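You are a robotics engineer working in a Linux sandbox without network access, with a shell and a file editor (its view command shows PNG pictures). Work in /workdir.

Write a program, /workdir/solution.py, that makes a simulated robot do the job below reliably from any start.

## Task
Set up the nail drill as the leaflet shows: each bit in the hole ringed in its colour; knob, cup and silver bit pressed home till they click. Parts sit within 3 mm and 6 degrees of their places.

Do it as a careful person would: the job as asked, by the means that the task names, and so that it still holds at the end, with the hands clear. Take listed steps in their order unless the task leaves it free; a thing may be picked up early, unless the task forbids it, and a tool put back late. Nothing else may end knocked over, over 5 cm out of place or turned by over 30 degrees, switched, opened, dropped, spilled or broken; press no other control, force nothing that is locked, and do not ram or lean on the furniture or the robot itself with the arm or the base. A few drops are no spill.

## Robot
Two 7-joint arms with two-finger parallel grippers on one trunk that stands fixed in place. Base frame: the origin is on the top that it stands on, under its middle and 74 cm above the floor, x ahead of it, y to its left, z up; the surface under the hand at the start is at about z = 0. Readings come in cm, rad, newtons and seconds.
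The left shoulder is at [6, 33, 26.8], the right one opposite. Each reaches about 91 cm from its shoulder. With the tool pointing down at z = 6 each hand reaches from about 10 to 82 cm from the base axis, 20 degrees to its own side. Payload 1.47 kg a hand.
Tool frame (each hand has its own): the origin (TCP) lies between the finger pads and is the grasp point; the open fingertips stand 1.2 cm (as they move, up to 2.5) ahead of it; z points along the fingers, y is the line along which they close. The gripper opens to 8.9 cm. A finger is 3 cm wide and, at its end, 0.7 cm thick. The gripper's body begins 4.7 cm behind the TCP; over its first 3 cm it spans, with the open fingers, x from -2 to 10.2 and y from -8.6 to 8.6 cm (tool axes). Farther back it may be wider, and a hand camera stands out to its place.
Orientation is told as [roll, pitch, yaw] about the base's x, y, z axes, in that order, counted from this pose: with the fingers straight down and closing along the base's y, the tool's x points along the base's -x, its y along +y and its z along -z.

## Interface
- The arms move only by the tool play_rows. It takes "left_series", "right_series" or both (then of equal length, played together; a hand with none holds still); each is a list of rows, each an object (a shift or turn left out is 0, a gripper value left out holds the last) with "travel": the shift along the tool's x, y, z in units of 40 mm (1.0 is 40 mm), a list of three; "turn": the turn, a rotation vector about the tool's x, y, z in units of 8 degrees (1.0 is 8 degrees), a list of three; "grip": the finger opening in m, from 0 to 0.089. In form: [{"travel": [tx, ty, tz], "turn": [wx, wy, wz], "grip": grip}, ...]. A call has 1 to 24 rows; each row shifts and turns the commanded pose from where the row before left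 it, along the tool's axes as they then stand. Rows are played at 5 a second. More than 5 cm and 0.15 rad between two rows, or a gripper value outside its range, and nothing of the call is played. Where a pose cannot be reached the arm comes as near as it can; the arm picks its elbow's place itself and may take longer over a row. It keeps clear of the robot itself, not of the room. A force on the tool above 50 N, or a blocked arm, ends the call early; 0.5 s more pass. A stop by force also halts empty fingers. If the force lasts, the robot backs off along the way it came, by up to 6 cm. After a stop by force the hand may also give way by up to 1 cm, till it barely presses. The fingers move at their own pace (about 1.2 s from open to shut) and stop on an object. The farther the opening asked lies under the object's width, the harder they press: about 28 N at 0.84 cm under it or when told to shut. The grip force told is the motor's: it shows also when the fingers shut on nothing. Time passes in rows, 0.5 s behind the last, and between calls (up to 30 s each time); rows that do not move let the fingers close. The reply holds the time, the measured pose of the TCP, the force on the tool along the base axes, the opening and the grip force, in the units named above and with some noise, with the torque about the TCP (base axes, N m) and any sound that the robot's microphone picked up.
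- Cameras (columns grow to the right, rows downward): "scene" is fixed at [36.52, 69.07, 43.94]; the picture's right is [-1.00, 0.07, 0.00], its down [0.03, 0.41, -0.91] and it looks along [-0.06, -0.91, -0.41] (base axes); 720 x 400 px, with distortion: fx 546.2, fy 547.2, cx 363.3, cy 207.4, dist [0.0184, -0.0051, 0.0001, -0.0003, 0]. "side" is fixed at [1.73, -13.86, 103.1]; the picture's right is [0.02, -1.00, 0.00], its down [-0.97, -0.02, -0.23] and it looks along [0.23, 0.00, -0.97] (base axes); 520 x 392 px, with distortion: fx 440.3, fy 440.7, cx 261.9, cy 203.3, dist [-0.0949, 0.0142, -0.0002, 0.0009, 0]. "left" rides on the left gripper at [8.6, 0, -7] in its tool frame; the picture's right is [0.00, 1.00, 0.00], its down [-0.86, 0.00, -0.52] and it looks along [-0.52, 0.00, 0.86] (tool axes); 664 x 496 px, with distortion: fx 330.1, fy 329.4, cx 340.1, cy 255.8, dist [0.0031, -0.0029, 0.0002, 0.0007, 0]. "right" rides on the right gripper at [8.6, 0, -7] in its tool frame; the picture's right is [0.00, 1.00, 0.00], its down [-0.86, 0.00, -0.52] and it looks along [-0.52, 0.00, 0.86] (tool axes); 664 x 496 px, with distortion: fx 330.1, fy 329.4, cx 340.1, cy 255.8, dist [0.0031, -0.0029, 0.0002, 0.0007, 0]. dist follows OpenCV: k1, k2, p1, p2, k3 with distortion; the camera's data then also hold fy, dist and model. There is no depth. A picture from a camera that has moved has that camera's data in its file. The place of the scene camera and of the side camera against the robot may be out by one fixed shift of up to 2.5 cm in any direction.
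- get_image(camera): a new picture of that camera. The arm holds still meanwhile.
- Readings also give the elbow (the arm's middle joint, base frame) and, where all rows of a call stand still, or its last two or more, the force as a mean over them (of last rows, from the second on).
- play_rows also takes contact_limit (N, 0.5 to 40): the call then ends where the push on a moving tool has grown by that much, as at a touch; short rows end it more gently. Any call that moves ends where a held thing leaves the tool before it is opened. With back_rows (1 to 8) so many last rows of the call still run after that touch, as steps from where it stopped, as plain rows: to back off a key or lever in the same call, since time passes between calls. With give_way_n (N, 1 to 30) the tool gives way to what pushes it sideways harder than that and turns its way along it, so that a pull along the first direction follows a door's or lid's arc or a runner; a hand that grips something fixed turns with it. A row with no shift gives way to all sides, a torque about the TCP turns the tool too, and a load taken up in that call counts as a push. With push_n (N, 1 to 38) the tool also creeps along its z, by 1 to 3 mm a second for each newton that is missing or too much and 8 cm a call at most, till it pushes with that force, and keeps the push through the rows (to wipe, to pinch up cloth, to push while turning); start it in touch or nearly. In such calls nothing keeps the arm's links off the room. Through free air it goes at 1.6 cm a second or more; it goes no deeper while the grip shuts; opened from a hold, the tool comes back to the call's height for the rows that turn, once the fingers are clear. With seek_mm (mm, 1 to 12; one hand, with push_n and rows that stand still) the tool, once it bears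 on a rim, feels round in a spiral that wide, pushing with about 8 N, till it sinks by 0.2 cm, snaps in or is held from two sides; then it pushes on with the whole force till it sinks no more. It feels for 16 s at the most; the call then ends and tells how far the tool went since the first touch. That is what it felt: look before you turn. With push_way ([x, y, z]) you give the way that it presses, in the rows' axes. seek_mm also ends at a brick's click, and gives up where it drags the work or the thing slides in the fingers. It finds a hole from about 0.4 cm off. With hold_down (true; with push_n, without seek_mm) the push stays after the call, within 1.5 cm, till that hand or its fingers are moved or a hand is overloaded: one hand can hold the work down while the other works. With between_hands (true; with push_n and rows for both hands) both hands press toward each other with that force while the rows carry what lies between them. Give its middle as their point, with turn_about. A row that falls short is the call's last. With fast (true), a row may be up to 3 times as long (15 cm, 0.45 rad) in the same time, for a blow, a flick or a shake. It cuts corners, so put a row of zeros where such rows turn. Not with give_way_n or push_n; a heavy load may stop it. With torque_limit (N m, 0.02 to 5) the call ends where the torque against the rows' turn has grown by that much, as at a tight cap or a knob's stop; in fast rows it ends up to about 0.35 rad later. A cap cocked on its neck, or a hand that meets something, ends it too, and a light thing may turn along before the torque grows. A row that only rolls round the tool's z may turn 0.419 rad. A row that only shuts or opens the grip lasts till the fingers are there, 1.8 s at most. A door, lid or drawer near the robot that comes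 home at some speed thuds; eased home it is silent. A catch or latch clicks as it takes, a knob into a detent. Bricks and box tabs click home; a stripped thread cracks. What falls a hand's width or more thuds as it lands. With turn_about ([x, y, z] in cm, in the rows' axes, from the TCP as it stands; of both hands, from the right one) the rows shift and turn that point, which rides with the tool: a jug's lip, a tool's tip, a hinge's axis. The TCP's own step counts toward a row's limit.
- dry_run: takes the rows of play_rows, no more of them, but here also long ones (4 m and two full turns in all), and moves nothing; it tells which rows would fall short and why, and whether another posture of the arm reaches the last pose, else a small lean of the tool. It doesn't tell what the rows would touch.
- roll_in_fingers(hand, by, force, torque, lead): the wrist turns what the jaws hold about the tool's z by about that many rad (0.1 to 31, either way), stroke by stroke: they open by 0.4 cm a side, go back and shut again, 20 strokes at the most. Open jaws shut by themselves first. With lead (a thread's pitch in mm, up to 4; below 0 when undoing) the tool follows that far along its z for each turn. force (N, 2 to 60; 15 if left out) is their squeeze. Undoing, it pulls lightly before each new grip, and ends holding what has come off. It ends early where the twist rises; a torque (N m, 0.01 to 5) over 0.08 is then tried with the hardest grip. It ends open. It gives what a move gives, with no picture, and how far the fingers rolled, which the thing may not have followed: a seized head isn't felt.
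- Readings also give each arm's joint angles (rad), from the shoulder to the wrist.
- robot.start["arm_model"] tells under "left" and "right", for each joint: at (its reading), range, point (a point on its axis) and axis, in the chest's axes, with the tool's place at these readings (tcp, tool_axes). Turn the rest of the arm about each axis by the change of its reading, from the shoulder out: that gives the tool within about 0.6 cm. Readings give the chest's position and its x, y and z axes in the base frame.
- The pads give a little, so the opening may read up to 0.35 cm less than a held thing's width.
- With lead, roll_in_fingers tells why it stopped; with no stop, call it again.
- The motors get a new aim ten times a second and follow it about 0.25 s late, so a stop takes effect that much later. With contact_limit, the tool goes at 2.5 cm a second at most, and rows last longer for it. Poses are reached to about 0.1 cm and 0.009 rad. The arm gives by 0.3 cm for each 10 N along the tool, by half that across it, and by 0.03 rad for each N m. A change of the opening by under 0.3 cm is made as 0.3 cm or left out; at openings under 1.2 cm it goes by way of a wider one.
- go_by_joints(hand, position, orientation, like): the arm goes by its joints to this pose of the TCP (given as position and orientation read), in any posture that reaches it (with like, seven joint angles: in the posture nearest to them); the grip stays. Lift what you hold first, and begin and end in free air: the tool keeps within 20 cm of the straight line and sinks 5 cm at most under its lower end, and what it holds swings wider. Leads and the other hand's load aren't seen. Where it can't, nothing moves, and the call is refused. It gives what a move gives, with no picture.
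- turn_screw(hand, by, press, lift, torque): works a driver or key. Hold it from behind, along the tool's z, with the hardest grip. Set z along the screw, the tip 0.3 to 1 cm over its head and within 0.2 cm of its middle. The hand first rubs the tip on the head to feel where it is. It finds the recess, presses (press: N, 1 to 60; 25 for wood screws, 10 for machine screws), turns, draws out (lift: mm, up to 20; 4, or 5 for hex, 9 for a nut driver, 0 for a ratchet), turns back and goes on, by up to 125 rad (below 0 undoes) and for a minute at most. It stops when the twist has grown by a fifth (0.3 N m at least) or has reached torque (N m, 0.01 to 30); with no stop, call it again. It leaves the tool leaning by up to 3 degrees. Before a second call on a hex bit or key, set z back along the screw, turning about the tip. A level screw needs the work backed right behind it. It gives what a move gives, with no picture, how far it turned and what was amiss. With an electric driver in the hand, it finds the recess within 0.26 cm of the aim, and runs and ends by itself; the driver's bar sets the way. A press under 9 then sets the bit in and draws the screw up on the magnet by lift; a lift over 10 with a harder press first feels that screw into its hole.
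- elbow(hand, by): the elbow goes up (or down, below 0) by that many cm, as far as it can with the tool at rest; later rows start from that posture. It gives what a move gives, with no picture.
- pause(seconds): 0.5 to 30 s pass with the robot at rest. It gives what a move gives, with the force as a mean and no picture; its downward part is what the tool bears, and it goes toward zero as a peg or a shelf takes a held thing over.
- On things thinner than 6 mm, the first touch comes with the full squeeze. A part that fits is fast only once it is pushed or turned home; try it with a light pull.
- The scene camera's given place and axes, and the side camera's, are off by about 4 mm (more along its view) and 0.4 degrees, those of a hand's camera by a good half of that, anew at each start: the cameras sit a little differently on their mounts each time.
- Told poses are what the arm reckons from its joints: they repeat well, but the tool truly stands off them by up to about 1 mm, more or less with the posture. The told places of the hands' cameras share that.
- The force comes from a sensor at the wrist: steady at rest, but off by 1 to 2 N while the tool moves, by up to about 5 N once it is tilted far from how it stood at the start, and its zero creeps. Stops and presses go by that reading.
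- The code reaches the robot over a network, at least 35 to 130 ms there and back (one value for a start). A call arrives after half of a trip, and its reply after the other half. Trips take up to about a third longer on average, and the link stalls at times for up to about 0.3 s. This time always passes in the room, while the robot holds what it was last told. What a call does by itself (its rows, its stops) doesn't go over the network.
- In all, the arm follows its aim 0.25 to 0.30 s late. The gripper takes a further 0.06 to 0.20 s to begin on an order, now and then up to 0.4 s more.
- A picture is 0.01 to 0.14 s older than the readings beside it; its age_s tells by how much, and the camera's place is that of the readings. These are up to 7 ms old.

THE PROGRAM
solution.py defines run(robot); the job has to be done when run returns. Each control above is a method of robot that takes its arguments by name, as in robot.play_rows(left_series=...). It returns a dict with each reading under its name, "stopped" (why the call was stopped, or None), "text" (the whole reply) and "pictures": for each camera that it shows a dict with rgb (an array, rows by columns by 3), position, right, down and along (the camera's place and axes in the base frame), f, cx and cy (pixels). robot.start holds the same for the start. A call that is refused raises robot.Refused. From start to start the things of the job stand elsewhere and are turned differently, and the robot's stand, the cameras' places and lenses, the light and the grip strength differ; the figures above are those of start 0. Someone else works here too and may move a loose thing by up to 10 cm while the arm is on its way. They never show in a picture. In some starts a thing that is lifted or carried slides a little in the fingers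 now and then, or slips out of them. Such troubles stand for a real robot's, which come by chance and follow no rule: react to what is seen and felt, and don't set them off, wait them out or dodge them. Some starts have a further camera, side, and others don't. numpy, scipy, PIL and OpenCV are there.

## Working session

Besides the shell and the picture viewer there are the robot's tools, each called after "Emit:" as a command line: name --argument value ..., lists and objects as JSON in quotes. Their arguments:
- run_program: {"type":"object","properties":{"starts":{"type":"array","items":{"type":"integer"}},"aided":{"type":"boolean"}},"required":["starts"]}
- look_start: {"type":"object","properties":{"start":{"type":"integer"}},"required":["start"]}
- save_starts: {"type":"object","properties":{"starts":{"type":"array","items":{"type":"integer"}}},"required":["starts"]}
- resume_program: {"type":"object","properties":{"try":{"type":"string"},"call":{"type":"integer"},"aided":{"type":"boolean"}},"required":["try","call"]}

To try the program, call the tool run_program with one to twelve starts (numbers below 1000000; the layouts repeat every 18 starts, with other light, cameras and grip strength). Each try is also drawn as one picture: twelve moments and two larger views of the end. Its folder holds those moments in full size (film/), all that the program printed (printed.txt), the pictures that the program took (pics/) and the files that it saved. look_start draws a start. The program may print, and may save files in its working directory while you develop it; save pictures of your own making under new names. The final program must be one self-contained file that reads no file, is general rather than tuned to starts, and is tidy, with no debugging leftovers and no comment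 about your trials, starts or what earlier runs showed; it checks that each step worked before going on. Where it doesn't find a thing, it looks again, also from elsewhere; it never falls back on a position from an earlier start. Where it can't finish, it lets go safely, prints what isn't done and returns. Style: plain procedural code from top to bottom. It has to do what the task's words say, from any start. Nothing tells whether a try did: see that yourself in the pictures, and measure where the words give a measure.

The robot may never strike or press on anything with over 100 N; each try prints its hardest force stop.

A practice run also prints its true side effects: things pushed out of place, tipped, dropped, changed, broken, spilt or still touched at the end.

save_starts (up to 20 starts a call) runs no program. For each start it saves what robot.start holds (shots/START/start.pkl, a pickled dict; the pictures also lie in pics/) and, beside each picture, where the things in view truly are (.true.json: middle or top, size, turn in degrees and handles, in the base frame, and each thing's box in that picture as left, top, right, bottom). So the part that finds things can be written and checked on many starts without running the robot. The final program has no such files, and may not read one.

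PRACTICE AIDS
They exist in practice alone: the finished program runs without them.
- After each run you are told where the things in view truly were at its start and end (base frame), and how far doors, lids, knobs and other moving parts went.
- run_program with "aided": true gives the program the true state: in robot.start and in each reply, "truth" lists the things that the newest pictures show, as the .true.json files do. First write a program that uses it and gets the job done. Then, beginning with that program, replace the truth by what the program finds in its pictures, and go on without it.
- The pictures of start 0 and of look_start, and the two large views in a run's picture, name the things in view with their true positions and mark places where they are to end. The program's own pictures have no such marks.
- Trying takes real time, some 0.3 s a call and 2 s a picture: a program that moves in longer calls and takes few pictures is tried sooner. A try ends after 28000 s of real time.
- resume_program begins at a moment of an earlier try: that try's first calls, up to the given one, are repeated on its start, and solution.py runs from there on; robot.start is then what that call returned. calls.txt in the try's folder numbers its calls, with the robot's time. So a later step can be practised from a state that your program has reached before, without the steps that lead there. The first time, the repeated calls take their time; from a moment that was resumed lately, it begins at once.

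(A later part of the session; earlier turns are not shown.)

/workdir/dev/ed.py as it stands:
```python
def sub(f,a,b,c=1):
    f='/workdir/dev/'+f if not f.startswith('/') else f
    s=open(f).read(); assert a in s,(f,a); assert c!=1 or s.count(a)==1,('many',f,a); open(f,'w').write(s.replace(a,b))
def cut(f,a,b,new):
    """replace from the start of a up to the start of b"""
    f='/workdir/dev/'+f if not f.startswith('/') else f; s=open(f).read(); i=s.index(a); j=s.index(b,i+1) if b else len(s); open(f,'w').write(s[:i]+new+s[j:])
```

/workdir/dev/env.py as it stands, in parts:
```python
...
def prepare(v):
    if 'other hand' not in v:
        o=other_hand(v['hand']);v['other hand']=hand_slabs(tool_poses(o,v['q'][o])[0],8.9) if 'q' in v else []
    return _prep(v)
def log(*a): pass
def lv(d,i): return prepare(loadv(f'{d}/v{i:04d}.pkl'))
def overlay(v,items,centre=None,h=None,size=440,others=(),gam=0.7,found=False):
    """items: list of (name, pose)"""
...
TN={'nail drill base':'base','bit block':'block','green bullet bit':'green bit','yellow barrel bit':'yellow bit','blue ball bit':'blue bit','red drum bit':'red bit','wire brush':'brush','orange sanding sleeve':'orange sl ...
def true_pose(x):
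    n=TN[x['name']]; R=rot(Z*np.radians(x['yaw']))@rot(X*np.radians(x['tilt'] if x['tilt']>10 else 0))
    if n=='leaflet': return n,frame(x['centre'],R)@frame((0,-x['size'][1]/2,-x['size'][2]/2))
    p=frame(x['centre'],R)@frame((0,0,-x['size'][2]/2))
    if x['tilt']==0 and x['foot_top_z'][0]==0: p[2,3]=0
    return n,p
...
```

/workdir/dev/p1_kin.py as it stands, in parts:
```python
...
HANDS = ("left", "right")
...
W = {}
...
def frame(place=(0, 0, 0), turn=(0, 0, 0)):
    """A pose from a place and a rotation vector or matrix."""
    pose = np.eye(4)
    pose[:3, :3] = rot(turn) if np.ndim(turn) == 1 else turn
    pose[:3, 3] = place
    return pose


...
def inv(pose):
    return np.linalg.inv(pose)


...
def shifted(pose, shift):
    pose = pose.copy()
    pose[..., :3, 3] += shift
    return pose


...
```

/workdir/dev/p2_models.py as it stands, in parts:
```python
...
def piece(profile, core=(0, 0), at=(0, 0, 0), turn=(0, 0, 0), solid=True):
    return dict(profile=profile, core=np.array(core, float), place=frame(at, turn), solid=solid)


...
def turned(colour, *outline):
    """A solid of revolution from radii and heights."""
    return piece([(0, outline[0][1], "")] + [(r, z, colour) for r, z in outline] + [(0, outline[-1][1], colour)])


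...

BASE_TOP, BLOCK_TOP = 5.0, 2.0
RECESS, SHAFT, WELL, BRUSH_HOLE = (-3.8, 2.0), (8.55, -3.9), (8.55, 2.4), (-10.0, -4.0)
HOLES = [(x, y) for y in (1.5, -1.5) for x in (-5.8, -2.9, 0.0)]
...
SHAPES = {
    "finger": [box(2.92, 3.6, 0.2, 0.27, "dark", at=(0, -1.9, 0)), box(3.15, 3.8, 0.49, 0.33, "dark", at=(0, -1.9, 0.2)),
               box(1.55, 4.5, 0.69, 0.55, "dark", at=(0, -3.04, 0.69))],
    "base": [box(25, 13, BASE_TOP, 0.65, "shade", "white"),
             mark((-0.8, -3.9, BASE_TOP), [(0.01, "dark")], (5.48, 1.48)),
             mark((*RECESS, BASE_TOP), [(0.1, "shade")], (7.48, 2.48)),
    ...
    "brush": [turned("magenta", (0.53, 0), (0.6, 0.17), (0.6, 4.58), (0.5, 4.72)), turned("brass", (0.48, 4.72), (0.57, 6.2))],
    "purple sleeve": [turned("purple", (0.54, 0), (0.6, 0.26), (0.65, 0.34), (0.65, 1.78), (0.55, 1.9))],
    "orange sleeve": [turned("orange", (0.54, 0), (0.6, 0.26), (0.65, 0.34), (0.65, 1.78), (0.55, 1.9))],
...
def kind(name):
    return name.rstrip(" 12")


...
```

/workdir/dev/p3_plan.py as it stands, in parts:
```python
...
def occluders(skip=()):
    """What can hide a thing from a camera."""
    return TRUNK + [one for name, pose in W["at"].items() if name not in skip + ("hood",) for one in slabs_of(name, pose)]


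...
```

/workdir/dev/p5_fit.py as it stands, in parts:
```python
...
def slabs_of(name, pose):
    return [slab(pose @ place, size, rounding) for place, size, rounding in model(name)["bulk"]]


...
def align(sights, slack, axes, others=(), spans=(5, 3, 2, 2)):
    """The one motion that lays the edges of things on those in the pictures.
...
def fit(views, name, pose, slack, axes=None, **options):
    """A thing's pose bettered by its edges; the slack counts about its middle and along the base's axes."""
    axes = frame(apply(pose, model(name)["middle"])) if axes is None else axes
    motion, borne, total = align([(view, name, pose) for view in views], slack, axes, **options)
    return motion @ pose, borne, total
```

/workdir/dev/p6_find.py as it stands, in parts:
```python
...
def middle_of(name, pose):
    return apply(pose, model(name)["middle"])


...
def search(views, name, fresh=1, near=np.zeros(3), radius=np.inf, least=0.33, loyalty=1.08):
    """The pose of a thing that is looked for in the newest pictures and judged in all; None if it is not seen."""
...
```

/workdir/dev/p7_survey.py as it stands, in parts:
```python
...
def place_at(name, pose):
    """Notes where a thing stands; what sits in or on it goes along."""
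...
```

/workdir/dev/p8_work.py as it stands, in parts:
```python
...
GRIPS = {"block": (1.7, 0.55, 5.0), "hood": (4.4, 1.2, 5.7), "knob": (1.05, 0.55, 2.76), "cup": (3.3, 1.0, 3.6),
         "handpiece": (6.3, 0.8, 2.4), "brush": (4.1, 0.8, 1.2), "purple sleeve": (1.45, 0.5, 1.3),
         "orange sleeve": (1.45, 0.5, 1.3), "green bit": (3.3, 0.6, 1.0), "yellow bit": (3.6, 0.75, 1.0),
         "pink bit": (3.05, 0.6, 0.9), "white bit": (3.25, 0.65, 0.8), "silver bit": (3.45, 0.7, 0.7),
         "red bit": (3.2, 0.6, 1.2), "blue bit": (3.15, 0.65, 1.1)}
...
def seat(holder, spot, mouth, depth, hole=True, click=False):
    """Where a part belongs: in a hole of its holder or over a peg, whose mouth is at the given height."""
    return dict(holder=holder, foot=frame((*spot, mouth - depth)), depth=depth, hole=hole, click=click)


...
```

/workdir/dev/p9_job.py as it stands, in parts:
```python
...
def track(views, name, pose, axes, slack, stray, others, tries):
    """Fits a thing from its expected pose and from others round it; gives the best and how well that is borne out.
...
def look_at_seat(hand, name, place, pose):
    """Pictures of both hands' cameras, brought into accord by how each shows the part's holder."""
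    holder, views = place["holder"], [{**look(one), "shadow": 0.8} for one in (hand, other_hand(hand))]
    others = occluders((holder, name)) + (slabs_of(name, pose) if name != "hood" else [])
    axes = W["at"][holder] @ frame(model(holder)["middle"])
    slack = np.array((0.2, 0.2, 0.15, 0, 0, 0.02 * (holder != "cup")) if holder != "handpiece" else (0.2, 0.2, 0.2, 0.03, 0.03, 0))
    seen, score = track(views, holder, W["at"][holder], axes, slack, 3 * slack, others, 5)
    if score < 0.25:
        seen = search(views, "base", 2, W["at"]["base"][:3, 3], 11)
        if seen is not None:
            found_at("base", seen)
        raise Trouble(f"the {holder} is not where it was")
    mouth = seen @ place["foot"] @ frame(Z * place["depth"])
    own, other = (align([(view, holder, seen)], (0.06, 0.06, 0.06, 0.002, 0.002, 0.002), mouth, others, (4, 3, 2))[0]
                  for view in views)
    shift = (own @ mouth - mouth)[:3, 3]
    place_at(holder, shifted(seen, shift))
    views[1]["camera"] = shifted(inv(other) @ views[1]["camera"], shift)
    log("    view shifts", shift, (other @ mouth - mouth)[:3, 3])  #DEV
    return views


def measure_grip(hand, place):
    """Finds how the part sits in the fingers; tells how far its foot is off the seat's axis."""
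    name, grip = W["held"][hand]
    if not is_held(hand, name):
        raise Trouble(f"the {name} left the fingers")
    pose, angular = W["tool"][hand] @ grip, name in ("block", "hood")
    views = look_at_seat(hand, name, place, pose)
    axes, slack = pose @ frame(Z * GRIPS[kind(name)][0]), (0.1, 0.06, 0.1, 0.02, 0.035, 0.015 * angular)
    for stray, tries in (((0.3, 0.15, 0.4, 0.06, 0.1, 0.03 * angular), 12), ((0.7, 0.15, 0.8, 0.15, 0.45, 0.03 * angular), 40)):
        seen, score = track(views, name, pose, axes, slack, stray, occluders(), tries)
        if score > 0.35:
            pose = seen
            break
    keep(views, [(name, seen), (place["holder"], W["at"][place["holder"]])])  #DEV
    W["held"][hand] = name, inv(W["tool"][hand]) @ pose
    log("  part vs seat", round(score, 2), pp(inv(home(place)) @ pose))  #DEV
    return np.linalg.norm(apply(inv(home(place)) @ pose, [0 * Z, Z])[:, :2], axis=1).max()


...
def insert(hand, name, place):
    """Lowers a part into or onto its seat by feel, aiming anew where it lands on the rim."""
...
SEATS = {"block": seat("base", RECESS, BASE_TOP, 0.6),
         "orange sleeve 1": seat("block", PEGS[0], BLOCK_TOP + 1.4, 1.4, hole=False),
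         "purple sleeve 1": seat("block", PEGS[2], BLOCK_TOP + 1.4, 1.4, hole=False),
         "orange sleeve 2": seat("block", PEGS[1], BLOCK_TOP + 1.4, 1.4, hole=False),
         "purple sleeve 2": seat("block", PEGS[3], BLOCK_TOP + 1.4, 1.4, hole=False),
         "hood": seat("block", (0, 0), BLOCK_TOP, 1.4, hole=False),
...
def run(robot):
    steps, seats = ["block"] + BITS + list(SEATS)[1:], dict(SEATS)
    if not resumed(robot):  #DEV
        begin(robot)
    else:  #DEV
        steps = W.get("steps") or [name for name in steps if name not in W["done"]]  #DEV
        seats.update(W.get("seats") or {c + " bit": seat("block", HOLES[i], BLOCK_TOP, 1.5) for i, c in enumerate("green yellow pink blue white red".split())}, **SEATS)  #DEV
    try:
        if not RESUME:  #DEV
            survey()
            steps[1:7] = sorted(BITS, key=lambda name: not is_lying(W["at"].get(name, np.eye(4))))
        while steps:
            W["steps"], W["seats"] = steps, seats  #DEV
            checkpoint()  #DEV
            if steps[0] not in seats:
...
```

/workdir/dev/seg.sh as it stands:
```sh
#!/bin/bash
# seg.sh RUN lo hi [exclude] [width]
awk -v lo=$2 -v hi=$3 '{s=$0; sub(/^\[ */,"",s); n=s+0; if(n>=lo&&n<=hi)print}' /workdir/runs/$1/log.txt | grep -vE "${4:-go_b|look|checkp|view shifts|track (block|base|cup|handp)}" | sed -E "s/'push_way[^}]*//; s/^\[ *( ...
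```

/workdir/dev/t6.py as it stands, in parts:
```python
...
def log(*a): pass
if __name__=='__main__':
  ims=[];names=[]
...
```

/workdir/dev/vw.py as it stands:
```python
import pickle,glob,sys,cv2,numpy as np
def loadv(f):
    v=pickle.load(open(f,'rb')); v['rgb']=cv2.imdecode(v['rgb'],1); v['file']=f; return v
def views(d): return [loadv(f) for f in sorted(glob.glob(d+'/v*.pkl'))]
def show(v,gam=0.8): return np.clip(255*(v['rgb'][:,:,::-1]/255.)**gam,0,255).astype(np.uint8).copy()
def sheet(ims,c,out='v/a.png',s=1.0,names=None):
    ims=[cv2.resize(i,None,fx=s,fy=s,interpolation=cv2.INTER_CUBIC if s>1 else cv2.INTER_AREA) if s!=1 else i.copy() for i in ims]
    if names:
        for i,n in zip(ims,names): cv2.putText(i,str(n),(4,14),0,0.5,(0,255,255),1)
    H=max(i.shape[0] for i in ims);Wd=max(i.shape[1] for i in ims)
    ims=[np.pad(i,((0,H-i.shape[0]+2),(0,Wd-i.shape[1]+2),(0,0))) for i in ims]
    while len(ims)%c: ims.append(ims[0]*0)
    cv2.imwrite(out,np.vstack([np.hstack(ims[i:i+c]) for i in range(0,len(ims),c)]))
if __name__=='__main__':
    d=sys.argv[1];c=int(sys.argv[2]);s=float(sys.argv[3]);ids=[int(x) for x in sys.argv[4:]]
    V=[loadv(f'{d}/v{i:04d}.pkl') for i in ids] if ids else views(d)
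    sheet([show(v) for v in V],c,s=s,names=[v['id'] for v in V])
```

```bash
cd /workdir && cat > dev/t28.py <<'E'
exec(open('/workdir/dev/env.py').read())
import re
ims=[]
for r in ('019_start2','019_start4','019_start6'):
  d='/workdir/runs/'+r
  for l in open(d+'/log.txt'):
    m=re.match(r'\[ *(\d+).*recheck (\w+ sleeve \d)',l)
    if not m: continue
    v=lv(d,int(m[1])); n=m[2]; W['at']=dict(v['at']); W['walls']=[]; W['at'].pop('leaflet')
    T=[true_pose(x)[1] for x in v['truth'] if TN[x['name']]==kind(n)]
    t=min(T,key=lambda p:np.linalg.norm(p[:3,3]-v['at'][n][:3,3]))
    p=search([v],n,near=middle_of(n,v['at'][n]),radius=2)
    print(r,m[1],n,round(max(f[0] for f in W['found']),2),(v['tool'][:3,:3].T@(t[:3,3]-p[:3,3])).round(2), 'prior',(v['tool'][:3,:3].T@(t[:3,3]-v['at'][n][:3,3])).round(2))
    ims.append(overlay(v,[(n,p)],size=300,h=36))
cv2.imwrite('/workdir/v/a.png',sheet(ims[:12],4))
E
python dev/t28.py; dev/seg.sh 019_start3 326 337 "go_b|checkp|view shifts|track" 150
```

```text
019_start2 348 orange sleeve 1 0.69 [-0.19 -0.03 -0.01] prior [ 0.02 -0.1  -0.01]
019_start2 374 purple sleeve 1 0.91 [-0.25 -0.06 -0.  ] prior [-0.13  0.08 -0.01]
019_start2 403 orange sleeve 2 0.75 [-0.24 -0.   -0.07] prior [ 0.08 -0.06  0.01]
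019_start2 431 purple sleeve 2 0.99 [-0.11  0.01 -0.  ] prior [ 0.02 -0.02 -0.01]
019_start4 247 orange sleeve 1 0.51 [-0.38  0.15  0.  ] prior [-0.18  0.59  0.  ]
019_start4 301 purple sleeve 1 0.95 [-0.19  0.07  0.  ] prior [-0.4   0.01  0.  ]
019_start4 328 orange sleeve 2 0.37 [-0.53 -0.12 -0.  ] prior [-0.49 -0.27 -0.  ]
019_start4 360 purple sleeve 2 0.74 [-0.07  0.08  0.  ] prior [ 0.36  0.42 -0.  ]
019_start6 308 orange sleeve 1 0.42 [-0.18 -0.01  0.05] prior [-0.12  0.08  0.03]
019_start6 314 orange sleeve 1 0.37 [-0.25  0.03  0.14] prior [-0.16 -0.01  0.1 ]
019_start6 344 purple sleeve 1 0.87 [-0.17 -0.05  0.  ] prior [ 0.09 -0.03  0.  ]
019_start6 377 orange sleeve 2 0.68 [-0.18 -0.04  0.  ] prior [ 0.09  0.03 -0.  ]
019_start6 406 purple sleeve 2 0.88 [-0.19  0.04  0.  ] prior [-0.1   0.01  0.  ]
326 play r 17 {cl: 7} [34.04, 22.81, 9.86] F [0.0, 1.9, 3.6] w 1.27 g 27.5   
326 inserted to -0.04 short 0.0 of 1.4 [-0.05  0.04 -0.04] z[ 0. -0.  1.] yaw-22.7
327 look right [34.01 22.73  9.86] z[ 0.01  0.01 -1.  ] yaw67.2
328 look left [26.88 38.9  12.5 ] z[ 0.36 -0.93 -0.12] yaw-151.0
328 part vs seat 0.45 [-0.42  0.3   0.08] z[ 0.59 -0.31  0.75] yaw-22.0
329 play r 5  [34.09, 22.69, 11.57] F [0.2, -0.3, 0.2] w 1.27 g 27.5   
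330 play r 18 {cl: 6} [33.94, 22.73, 11.31] F [0.0, -0.6, 0.5] w 1.27 g 27.8   
331 look right [33.92 22.69 11.32] z[-0.16 -0.32 -0.93] yaw67.9
332 look left [26.88 38.9  12.5 ] z[ 0.36 -0.93 -0.12] yaw-151.0
332 part vs seat 0.32 [ 0.83 -0.35  1.64] z[ 0.3  -0.15  0.94] yaw-22.4
333 play r 9 {cl: 6} [33.95, 22.63, 11.2] F [-0.1, -0.5, 0.5] w 1.27 g 28.2   ['right hand out of reach, approached as far as the arm can: row 1 (row 
334 look right [33.9  22.59 11.24] z[-0.16 -0.32 -0.93] yaw67.9
335 look left [26.88 38.9  12.5 ] z[ 0.36 -0.93 -0.12] yaw-151.0
335 part vs seat 0.29 [ 0.93 -0.32  1.47] z[ 0.3  -0.15  0.94] yaw-22.5
336 play r 9 {cl: 6} [33.86, 22.56, 11.37] F [-0.1, -0.3, 0.3] w 1.27 g 28.0   ['right hand out of reach, approached as far as the arm can: row 1 (row
337 look right [33.82 22.48 11.34] z[-0.17 -0.33 -0.93] yaw67.9Traceback (most recent call last):
  File "/workdir/dev/t28.py", line 15, in <module>
    cv2.imwrite('/workdir/v/a.png',sheet(ims[:12],4))
    ~~~~~~~~~~~^^^^^^^^^^^^^^^^^^^^^^^^^^^^^^^^^^^^^^
cv2.error: OpenCV(4.12.0) /io/opencv/modules/imgcodecs/src/loadsave.cpp:1146: error: (-215:Assertion failed) !_img.empty() in function 'imwrite'
```

View /workdir/v/a.png

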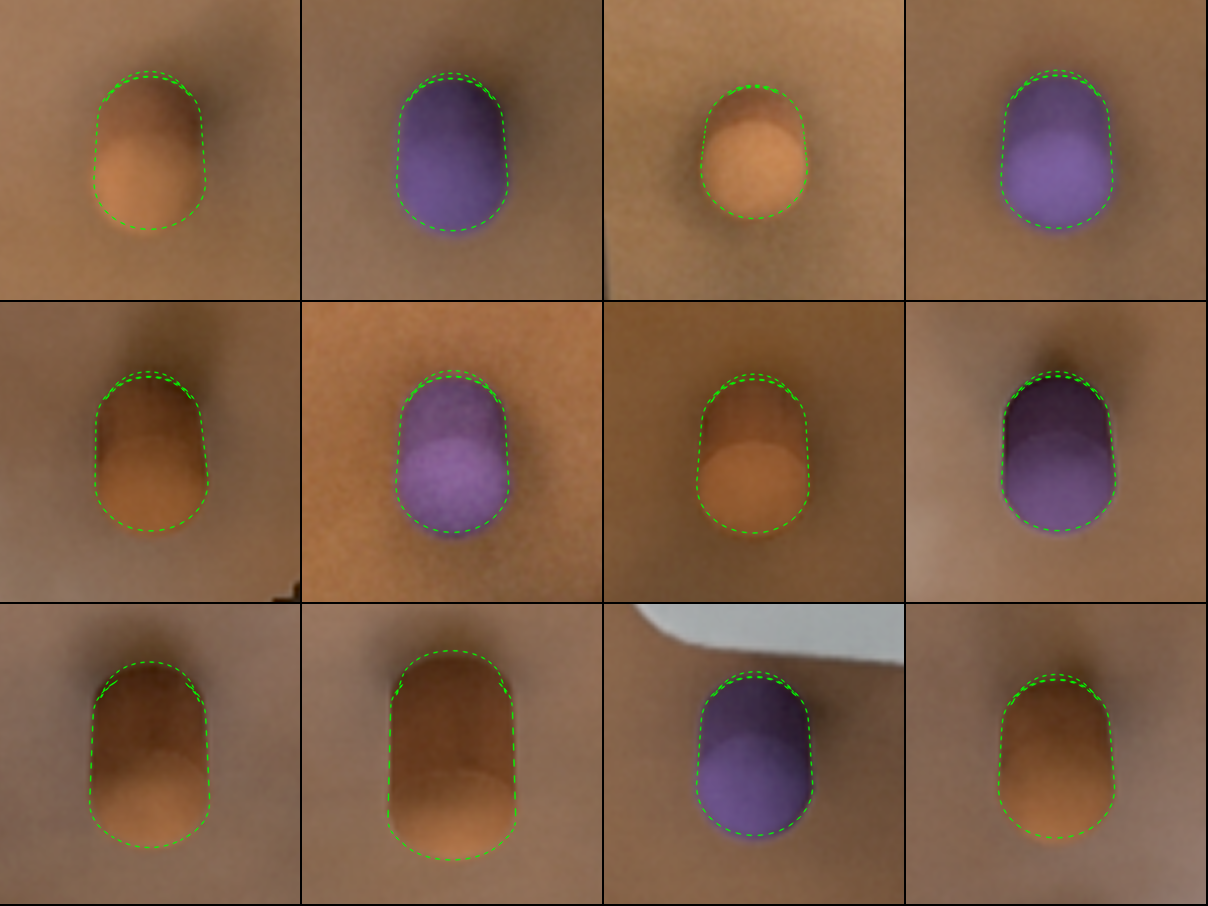

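```bash
cd /workdir && cat > dev/t29.py <<'E'
exec(open('/workdir/dev/env.py').read())
import re
SHAPES['purple sleeve']=[turned("purple",(0.65,0),(0.65,1.9))]
ims=[]
for r in ('019_start2','019_start3','019_start6','019_start4'):
  d='/workdir/runs/'+r
  for l in open(d+'/log.txt'):
    m=re.match(r'\[ *(\d+).*PLACED (purple sleeve \d)',l)
    if not m: continue
    v=lv(d,int(m[1])); n=m[2]; W['at']=dict(v['at'])
    T=[true_pose(x)[1] for x in v['truth'] if TN[x['name']]==kind(n)]
    t=min(T,key=lambda p:np.linalg.norm(p[:3,3]-v['at'][n][:3,3])); t[2,3]=6.4
    t=fit([v],n,t,(0.1,0.1,0.01,0,0,0))[0]
    ims.append(overlay(v,[(n,t)],size=330,h=27))
sheet(ims[:8],4)
E
python dev/t29.py
```

```text
(no output)
```

View /workdir/v/a.png

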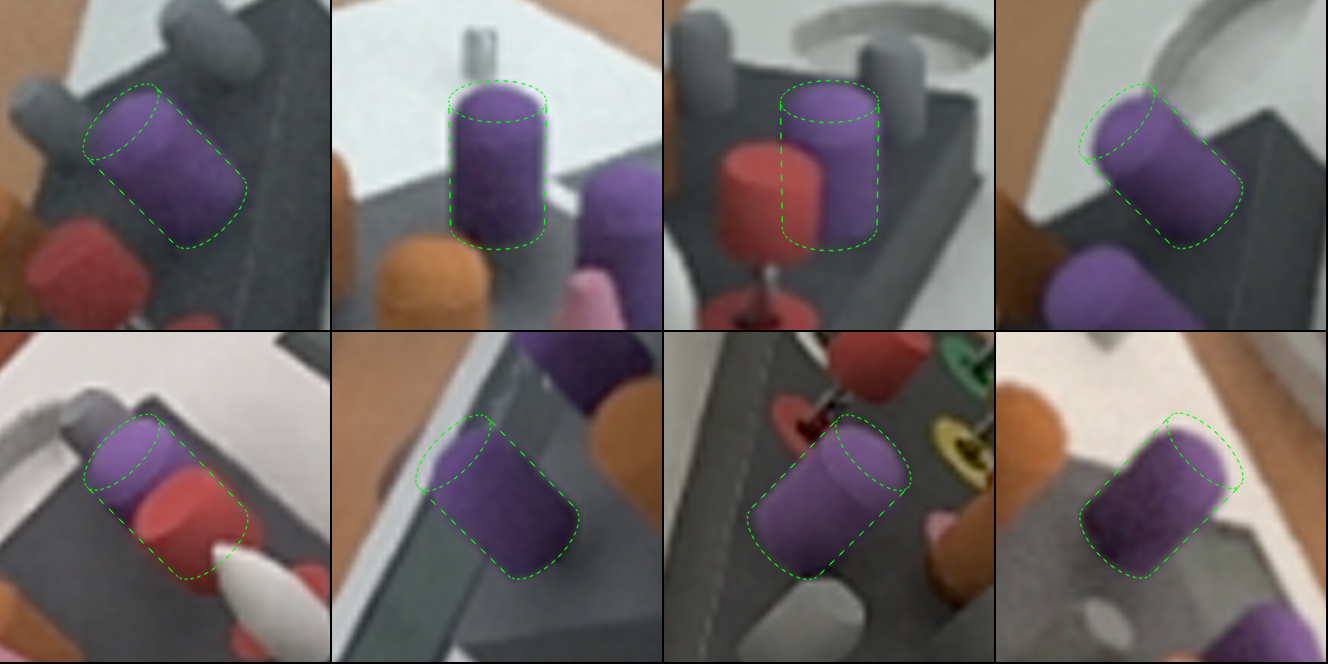

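```bash
cd /workdir && python - <<'E'
import sys; sys.path.insert(0,'dev')
from ed import *
cut('p2_models.py','    "purple sleeve": [turned','    "knob"','''    "purple sleeve": sleeve("purple"),
    "orange sleeve": sleeve("orange"),
''')
sub('p2_models.py','''BASE_TOP, BLOCK_TOP =''','''def sleeve(colour):
    return [piece([(0, 0, ""), (0.53, 0, "hollow")]
                  + [(r, z, colour) for r, z in ((0.65, 0), (0.65, 1.58), (0.57, 1.77), (0.38, 1.88), (0, 1.9))])]


BASE_TOP, BLOCK_TOP =''')
E
sed -i "s/^cv2.imwrite.*//" dev/t28.py; python dev/t28.py | cut -d' ' -f2- | sed 's/prior.*//' | paste - - ; dev/seg.sh 019_start6 590 650 "look|checkp|view shifts|track|REFU" 150 | head -64; grep -c "slid" runs/019_*/log.txt
```

```text
348 orange sleeve 1 0.67 [-0.02 -0.02 -0.01] 	374 purple sleeve 1 0.93 [-0.05 -0.07 -0.01] 
403 orange sleeve 2 0.77 [-0.14  0.01 -0.05] 	431 purple sleeve 2 0.99 [ 0.05  0.01 -0.01] 
247 orange sleeve 1 0.57 [-0.21  0.15  0.  ] 	301 purple sleeve 1 0.98 [-0.    0.05 -0.  ] 
328 orange sleeve 2 0.46 [-0.38 -0.12 -0.  ] 	360 purple sleeve 2 0.73 [ 0.08  0.07 -0.  ] 
308 orange sleeve 1 0.42 [-0.06 -0.01  0.02] 	314 orange sleeve 1 0.37 [-0.1   0.02  0.06] 
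344 purple sleeve 1 0.9 [-0.02 -0.02  0.  ] 	377 orange sleeve 2 0.66 [-0.02 -0.04  0.  ] 
406 purple sleeve 2 0.89 [-0.03  0.03 -0.  ] 	
590 go_b l 0  [23.81, -2.69, 30.25] F [-0.5, 0.5, 0.7] w 3.45 g 0.0  dq0.03 q[ 1.5 -0.8 -0.3  2.8 -1.4  0.6 -0.7]  
591 go_b l 0  [35.13, 21.23, 10.53] F [-0.4, 0.6, -0.4] w 3.45 g 0.1  dq0.01 q[ 1.1 -0.8 -0.9  3.  -1.5  0.6 -0.6]  
592 go_b l 0  [33.98, 51.59, 24.91] F [0.5, 1.0, -0.1] w 3.45 g 0.1  dq0.01 q[ 0.2 -0.8 -0.5  2.6 -0.8  1.2 -1.5]  
593 go_b l 0  [22.18, 49.94, 37.97] F [0.5, 0.7, 0.6] w 3.45 g 0.1  dq0.06 q[-0.7 -0.8 -0.1  2.2 -0.1  1.7 -2.3]  
594 play r 1  [34.35, -22.13, 18.11] F [-0.1, -0.4, 1.9] w 2.27 g 0.1   
595 go_b r 0  [34.35, -22.06, 25.2] F [0.2, -0.6, 1.8] w 2.27 g 0.0  dq0.01 q[ 1.5  0.5 -1.1  1.8 -0.   2.   2.6]  
596 go_b r 0  [38.24, 15.02, 10.26] F [1.2, -0.5, 0.9] w 2.27 g 0.1  dq0.01 q[1.  0.5 0.  1.8 0.  0.9 2.6]  
597 review rack [0.84] [7.56] [38.17 13.79 -0.02] z[0. 0. 1.] yaw88.4 -> [38.16 13.76  0.  ] z[0. 0. 1.] yaw88.5
597 rack silver bit [0.43]
597 recheck silver bit 0.43 [38.25 15.33  0.59] z[ 0.   -0.04  1.  ] yaw88.5 -> [38.2  15.25  0.6 ] z[ 0.06 -0.02  1.  ] yaw88.4
598 play r 1  [38.63, 15.14, 9.23] F [1.1, -0.8, 0.8] w 2.27 g 0.0   
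599 play r 9 {cl: 5} [38.55, 15.14, 5.82] F [1.2, -0.4, 0.9] w 2.27 g 0.1   
599 pick landing [ 0.06 -0.02 -0.01]
600 play r 1  [38.52, 15.15, 5.83] F [0.6, -0.2, 0.9] w 0.68 g 27.4   
601 play r 6  [38.83, 15.06, 10.33] F [1.1, -0.7, 0.8] w 0.0 g 5.4   
602 go_b r 0  [38.83, 15.05, 10.3] F [1.0, -0.6, 0.5] w 0.0 g 23.2  dq2.55 q[0.9 0.5 0.  1.7 0.1 0.9 2.5] STOP stopped (right hand): the held thing le
602 TROUBLE the right arm was stopped on its way: stopped (right hand): the held thing left the tool; the commanded pose is now the measured one
603 play r 1  [38.82, 15.05, 10.3] F [1.1, -0.5, 0.3] w 0.0 g 23.2   
604 play r 1  [38.83, 15.05, 10.3] F [1.3, -0.4, 0.6] w 2.27 g 0.1   
604 hunt ['silver bit'] [46.  16.   0.5]
605 go_b r 0  [49.1, -30.09, 30.49] F [1.5, -0.4, 0.6] w 2.27 g 0.0  dq0.01 q[ 0.  -0.2  0.   2.   0.   1.3  2.4]  
606 go_b r 0  [21.92, -49.97, 37.97] F [1.5, -0.3, 1.0] w 2.27 g 0.1  dq0.01 q[-0.8 -0.8  0.   2.3  0.   1.7  2.3]  
607 go_b l 0  [41.98, 15.84, 21.06] F [0.5, 0.6, 0.5] w 3.45 g 0.0  dq0.01 q[ 0.5 -0.3 -0.   2.4 -0.   1.  -2.6]  
608 found silver bit 0.33 [60.92 54.24  0.14] z[0.99 0.1  0.1 ] yaw95.8
608 plan silver bit left 2.9 [-2.3  0.   3.7] z[0.98 0.   0.21] yaw180.0
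609 play l 1  [41.98, 15.87, 21.05] F [0.6, 0.8, 0.6] w 2.31 g 0.0   
610 go_b l 0  [64.36, 54.65, 7.32] F [0.0, 0.7, 0.0] w 2.31 g 0.1  dq0.01 q[-0.3  0.5 -0.1  1.9  0.3  0.4 -0.5]  
611 recheck silver bit 0.37 [60.92 54.24  0.14] z[0.99 0.1  0.1 ] yaw95.8 -> [61.63 58.58  0.14] z[ 0.4  -0.91  0.1 ] yaw23.6
611 plan silver bit left 2.3 [-2.16  0.    3.88] z[ 0.97  0.   -0.24] yaw0.0
612 go_b l 0  [62.2, 54.42, 13.9] F [0.0, 1.1, 0.0] w 2.31 g 0.1  dq0.01 q[-0.2  0.4 -0.1  2.   0.3  0.5 -0.5]  
613 go_b l 0  [63.11, 55.27, 7.16] F [0.8, 0.9, 0.9] w 2.31 g 0.2  dq0.01 q[-0.3  0.7  0.   1.6 -0.2  0.9 -1.4]  
614 recheck silver bit 0.33 [61.63 58.58  0.14] z[ 0.4  -0.91  0.1 ] yaw24.6 -> None
614 TROUBLE the silver bit is not where it was
614 hunt ['silver bit'] [62.  52.   0.5]
615 go_b l 0  [62.15, 47.91, 21.12] F [0.4, 0.7, 0.6] w 2.31 g 0.0  dq0.02 q[-0.2  0.4 -0.   1.6 -0.1  1.1 -1.8]  
616 hunt ['silver bit'] [66.  66.   0.5]
617 go_b l 0  [63.51, 61.47, 20.76] F [0.1, 0.7, 0.2] w 2.31 g 0.2  dq0.00 q[-0.4  0.4 -0.   1.6 -0.   0.9 -1.5]  
618 hunt ['silver bit'] [62.  38.   0.5]
619 go_b l 0  [62.13, 33.87, 21.04] F [0.3, 0.9, 0.6] w 2.31 g 0.1  dq0.02 q[ 0.   0.3 -0.   1.7 -0.1  1.1 -1.5]  
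620 hunt ['silver bit'] [56.  74.   0.5]
621 go_b l 0  [53.52, 69.33, 20.79] F [0.2, 0.8, 0.2] w 2.31 g 0.1  dq0.01 q[-0.7  0.3 -0.   1.8  0.   0.8 -1.8]  
622 hunt ['silver bit'] [62.  24.   0.5]
623 go_b l 0  [53.78, 19.47, 22.1] F [-0.2, 0.8, 0.0] w 2.31 g 0.1  dq0.16 q[ 0.1 -0.1  0.2  2.3 -0.2  0.7 -1.4]  
625 go_b l 0  [33.23, 10.36, 17.03] F [0.0, 0.9, 0.1] w 2.31 g 0.0  dq0.02 q[ 0.9 -0.3 -0.   2.6 -0.5  0.9 -1.4]  
627 go_b l 0  [43.13, 10.35, 17.02] F [1.3, 0.9, 1.7] w 2.31 g 0.0  dq0.01 q[ 0.6  0.2 -0.   1.9 -0.   1.4 -0.1]  
628 rack silver bit [0.16 0.19 0.2  0.2  0.38 0.19 0.21 0.2 ]
628 plan silver bit left 0.1 [-0.    0.    5.24] z[ 0.  0. -1.] yaw180.0
629 go_b l 0  [37.93, 15.41, 10.34] F [0.2, 0.7, 0.8] w 2.31 g 0.0  dq0.01 q[ 0.5 -0.2 -0.   2.6 -0.1  0.6 -0.3]  
630 review rack [0.58] [8.44] [38.16 13.85 -0.03] z[0. 0. 1.] yaw88.2 -> [38.18 13.87 -0.02] z[0. 0. 1.] yaw88.3
630 rack silver bit [0.36]
630 recheck silver bit 0.36 [38.31 15.53  0.58] z[-0.04 -0.01  1.  ] yaw88.3 -> [38.28 15.41  0.58] z[-0.05  0.02  1.  ] yaw88.2
631 play l 1  [37.79, 15.65, 9.16] F [0.4, 0.8, 0.9] w 2.31 g 0.0   
632 play l 9 {cl: 5} [38.09, 15.52, 5.8] F [0.1, 0.7, 0.9] w 2.31 g 0.0   
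632 pick landing [ 0.06 -0.01 -0.02]
633 play l 1  [38.09, 15.52, 5.79] F [0.0, 0.5, 0.9] w 0.68 g 27.8   
634 play l 6  [37.9, 15.59, 10.31] F [0.3, 0.5, 0.6] w 0.68 g 27.3   
635 go_b l 0  [40.94, 6.9, 14.38] F [-3.5, -5.3, 4.2] w 0.0 g 21.0  dq1.15 q[ 0.6 -0.   0.1  2.4 -0.   0.8 -0.3] STOP stopped (left hand): the held th
635 TROUBLE the left arm was stopped on its way: stopped (left hand): the held thing left the tool; the commanded pose is now the measured one
636 play l 1  [41.16, 7.71, 14.11] F [0.2, 0.6, 0.8] w 0.0 g 20.8   
637 play l 1  [41.16, 7.71, 14.1] F [0.2, 0.6, 0.8] w 2.27 g 0.0   
637 hunt ['silver bit'] [46.   6.   0.5]
638 go_b l 0  [41.53, 8.75, 17.85] F [-0.9, 0.4, 0.7] w 2.27 g 0.2  dq0.02 q[ 0.6 -0.3  0.   2.6 -0.1  0.4  0.1]  
639 hunt ['silver bit'] [30.  10.   0.5]
640 go_b l 0  [36.21, 3.99, 22.48] F [0.8, 1.0, 1.0] w 2.27 g 0.1  dq0.09 q[ 0.7  0.   0.1  2.  -0.   1.4 -0. ]  
runs/019_start1/log.txt:0
runs/019_start2/log.txt:0
runs/019_start3/log.txt:0
runs/019_start4/log.txt:0
runs/019_start5/log.txt:0
runs/019_start6/log.txt:0
```

```bash
cd /workdir && python - <<'E'
import sys; sys.path.insert(0,'dev')
from ed import *
sub('p3_plan.py','if name not in skip + ("hood",) for one','if name not in skip for one')
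cut('p9_job.py','    mouth = seen @ place["foot"]','def measure_grip(','''    mouth = seen @ place["foot"] @ frame(Z * place["depth"])
    own = align([(views[0], holder, seen)], (0.06, 0.06, 0.06, 0.002, 0.002, 0.002), mouth, others, (4, 3, 2))[0]
    place_at(holder, shifted(seen, (own @ mouth - mouth)[:3, 3]))
    slack = np.array((0.2, 0.2, 0.2, 0.008, 0.008, 0.008))
    seen = track(views[1:], holder, W["at"][holder], views[1]["camera"], slack, 1.5 * slack, others, 6)[0]
    log("    view shifts", (own @ mouth - mouth)[:3, 3], (seen @ inv(W["at"][holder]) @ mouth - mouth)[:3, 3])  #DEV
    views[1]["camera"] = W["at"][holder] @ inv(seen) @ views[1]["camera"]
    return views


''')
sub('p9_job.py','''    others = occluders((holder, name)) + (slabs_of(name, pose) if name != "hood" else [])''','''    others = occluders((holder, name)) + slabs_of(name, pose) * (name != "hood")''')
E
cat > dev/t30.py <<'E'
# dataset of held-part picture pairs: aligned views and truth
exec(open('/workdir/dev/env.py').read())
seats=dict(SEATS,**{c + " bit": seat("block", HOLES[i], BLOCK_TOP, 1.5) for i, c in enumerate("green yellow pink blue white red".split())})
def pairs(r):
    d='/workdir/runs/'+r
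    ids=[int(f[-8:-4]) for f in sorted(glob.glob(d+'/v*.pkl'))]
    for i in ids:
        if i+1 not in ids: continue
        a,b=loadv(f'{d}/v{i:04d}.pkl'),loadv(f'{d}/v{i+1:04d}.pkl')
        if a['held'] and a['hand']!=b['hand']: yield i,prepare(a),prepare(b)
def stage(a,b):
    global look
    hand=list(a['held'])[0]
    W['mount']=a['mount']; W['at']=dict(a['at']); W['in']={}; V={v['hand']:v for v in (a,b)}
    for h in HANDS: W['tool'][h]=V[h]['tool']; W['width'][h]=V[h]['width']; W['q'][h]=V[h]['q'][h]
    look=lambda h:V[h]
    return hand,a['held'][hand][0]
def truth_err(a,name,p):
    m=middle_of(name,p)
    T=[x for x in a['truth'] or [] if TN[x['name']]==kind(name)]
    if not T: return None
    x=min(T,key=lambda x:np.linalg.norm(np.subtract(x['centre'],m)))
    return a['tool'][:3,:3].T@(m-x['centre']),np.degrees(np.arccos(min(1,p[2,2])))-x['tilt']
def keep(*a): pass
if __name__=='__main__':
  for r in sys.argv[1:]:
    last=None;cnt=0
    for i,a,b in pairs(r):
        hand,name=stage(a,b)
        if name!=last: grip=a['held'][hand][1]; cnt=0; print(); print(r[-1],i,name[:8],end=' ')
        last=name; cnt+=1
        if cnt>3: continue
        pose=W['tool'][hand]@grip; angular=name in('block','hood')
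        try: views=look_at_seat(hand,name,seats[name],pose)
        except Trouble as e: print('T',end=' '); continue
        axes, slack = pose @ frame(Z * GRIPS[kind(name)][0]), (0.1, 0.06, 0.1, 0.02, 0.035, 0.015 * angular)
        p,s=track(views,name,pose,axes,slack,(0.2,0.1,0.2,0.04,0.07,0.03*angular),occluders(),5)
        p2,s2=track(views,name,pose,axes,slack,(0.7, 0.15, 0.8, 0.15, 0.45, 0.03 * angular),occluders(),25)
        e=truth_err(a,name,p); e2=truth_err(a,name,p2)
        print(f"| {s:.2f}",*([f"{np.linalg.norm(e[0]):.2f} {e[1]:.0f}"] if e else []),*([f"W{s2:.2f} {np.linalg.norm(e2[0]):.2f} {e2[1]:.0f}"] if e and np.abs(p-p2).max()>0.15 else []),end=' ')
        grip=inv(W['tool'][hand])@p
E
(python dev/t30.py 019_start2 019_start3 > /tmp/a.txt &  python dev/t30.py 019_start4 019_start6 > /tmp/b.txt; wait); cat /tmp/a.txt /tmp/b.txt
```

```text
2 45 block | 0.74 0.08 0 | 0.75 0.07 0 | 0.75 0.07 0 
2 79 red bit | 0.69 0.10 0 | 0.63 0.06 0 | 0.61 0.10 0 
2 243 green bi | 0.72 0.06 -1 | 0.64 0.07 -1 | 0.61 0.08 -0 
2 271 yellow b | 0.78 0.10 -1 | 0.73 0.11 0 | 0.72 0.08 -1 
2 300 pink bit | 0.70 0.05 0 | 0.70 0.03 0 | 0.59 0.04 -1 
2 329 white bi | 0.68 0.04 -2 | 0.73 0.08 0 | 0.67 0.07 0 
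2 356 orange s | 0.58 0.15 3 | 0.59 0.21 2 | 0.61 0.15 3 
2 382 purple s | 0.79 0.12 2 | 0.78 0.14 -1 | 0.66 0.15 1 
2 413 orange s | 0.67 0.11 1 | 0.65 0.07 1 | 0.52 0.08 1 
2 439 purple s | 0.77 0.11 2 | 0.75 0.11 -0 | 0.72 0.10 -0 
2 469 hood | 0.64 0.03 0 | 0.58 0.08 0 | 0.65 0.11 0 
2 504 knob | 0.71 0.08 1 | 0.73 0.07 -1 | 0.71 0.14 0 
2 541 brush | 0.61 0.07 1 | 0.58 0.01 -1 | 0.62 0.06 -0 
2 593 cup | 0.73 0.16 -0 | 0.70 0.08 -1 | 0.73 0.08 -3 
2 624 handpiec | 0.63 0.09 0 | 0.67 0.11 0 | 0.70 0.03 -0 
2 657 silver b | 0.75 | 0.68 | 0.70 
3 45 block | 0.72 0.03 0 | 0.73 0.10 0 | 0.44 0.09 0 
3 90 red bit | 0.60 0.09 -0 | 0.67 0.06 -1 | 0.60 0.10 -0 
3 119 blue bit | 0.62 0.10 -1 | 0.61 0.12 1 | 0.60 0.06 -1 
3 150 green bi | 0.70 0.11 -2 | 0.65 0.07 0 | 0.69 0.13 0 
3 178 yellow b | 0.63 0.06 0 | 0.63 0.07 0 | 0.53 0.03 0 
3 209 pink bit | 0.71 0.08 -1 | 0.70 0.06 -0 | 0.72 0.05 0 
3 241 white bi | 0.71 0.14 -1 | 0.74 0.04 0 | 0.67 0.08 0 
3 266 orange s | 0.51 0.06 1 | 0.49 0.09 0 | 0.60 0.10 1 
3 293 purple s | 0.77 0.14 1 | 0.73 0.18 -1 | 0.38 0.20 -1 
3 320 orange s | 0.48 0.10 1 | 0.53 0.08 1 | 0.56 0.11 -0 
3 451 purple s | 0.76 0.12 3 | 0.75 0.10 -0 | 0.48 0.15 -1 
3 480 hood | 0.63 0.08 0 | 0.54 0.06 0 | 0.60 0.09 0 
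3 516 knob | 0.75 0.16 1 | 0.70 0.15 0 | 0.72 0.12 0 
3 551 brush | 0.61 0.07 0 | 0.57 0.06 -1 | 0.44 0.07 0 
4 41 block | 0.71 0.16 0 | 0.71 0.14 -1 | 0.74 0.06 0 
4 73 red bit | 0.70 0.04 -1 | 0.75 0.09 -0 | 0.71 0.05 -1 
4 99 blue bit | 0.69 0.08 0 | 0.68 0.06 0 | 0.67 0.04 0 
4 126 green bi | 0.56 0.15 -1 | 0.58 0.12 -1 | 0.58 0.12 -1 
4 154 yellow b | 0.65 0.10 -0 | 0.62 0.08 -1 | 0.54 0.04 -1 
4 183 pink bit | 0.55 0.11 -3 | 0.62 0.09 -3 | 0.45 0.12 -2 
4 212 white bi | 0.64 0.14 -3 | 0.69 0.06 -3 | 0.74 0.10 -2 
4 258 orange s | 0.69 0.18 3 | 0.52 0.09 -3 | 0.61 0.07 -3 
4 309 purple s | 0.79 0.11 1 | 0.79 0.09 1 | 0.69 0.06 1 
4 339 orange s | 0.44 0.16 4 W0.48 0.36 18 | 0.51 0.18 2 | 0.52 0.10 2 
4 368 purple s | 0.74 0.21 -0 | 0.69 0.15 -0 | 0.51 0.14 1 
4 394 hood | 0.68 0.07 0 | 0.59 0.06 -1 | 0.65 0.04 0 
4 425 knob | 0.74 0.10 0 | 0.79 0.08 0 | 0.68 0.13 0 
4 457 brush | 0.60 0.12 1 | 0.60 0.03 -1 | 0.62 0.07 -0 
4 618 cup | 0.67 0.26 -1 | 0.67 0.30 -1 | 0.67 0.27 -1 
4 664 handpiec | 0.67 0.18 -0 | 0.70 0.14 0 | 0.73 0.16 0 
4 694 silver b | 0.75 | 0.74 | 0.73 
6 45 block | 0.80 0.02 0 | 0.78 0.05 1 | 0.79 0.07 0 
6 76 red bit | 0.67 0.17 0 | 0.69 0.11 1 | 0.67 0.10 -1 
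6 160 blue bit | 0.72 0.08 0 | 0.68 0.14 -1 | 0.64 0.14 -1 
6 186 green bi | 0.66 0.13 -2 | 0.69 0.17 -1 | 0.70 0.13 -1 
6 214 yellow b | 0.61 0.04 0 | 0.66 0.07 0 | 0.46 0.09 0 
6 242 pink bit | 0.73 0.07 -1 | 0.68 0.09 -0 | 0.65 0.09 -0 
6 269 white bi | 0.71 0.07 -1 | 0.70 0.12 -0 | 0.67 0.08 0 
6 325 orange s | 0.38 0.32 -1 | 0.53 0.23 -0 | 0.50 0.21 -0 
6 357 purple s | 0.75 0.10 -0 | 0.76 0.06 0 | 0.67 0.05 2 
6 386 orange s | 0.54 0.11 1 | 0.58 0.05 0 | 0.63 0.01 1 
6 414 purple s | 0.67 0.18 1 | 0.81 0.11 -0 | 0.73 0.10 0 
6 441 hood | 0.67 0.07 0 | 0.60 0.03 1 | 0.66 0.03 0 
6 471 knob | 0.79 0.08 -1 | 0.77 0.10 -1 | 0.79 0.12 -1 
6 502 brush | 0.66 0.09 0 | 0.62 0.07 -1 | 0.55 0.11 -0 
6 535 cup | 0.74 0.11 1 | 0.81 0.15 1 | 0.81 0.23 1 
6 575 handpiec | 0.64 0.06 0 | 0.65 0.08 0 | 0.68 0.08 2 
6 656 silver b | 0.68 0.07 -6 | 0.65 | 0.65 
```

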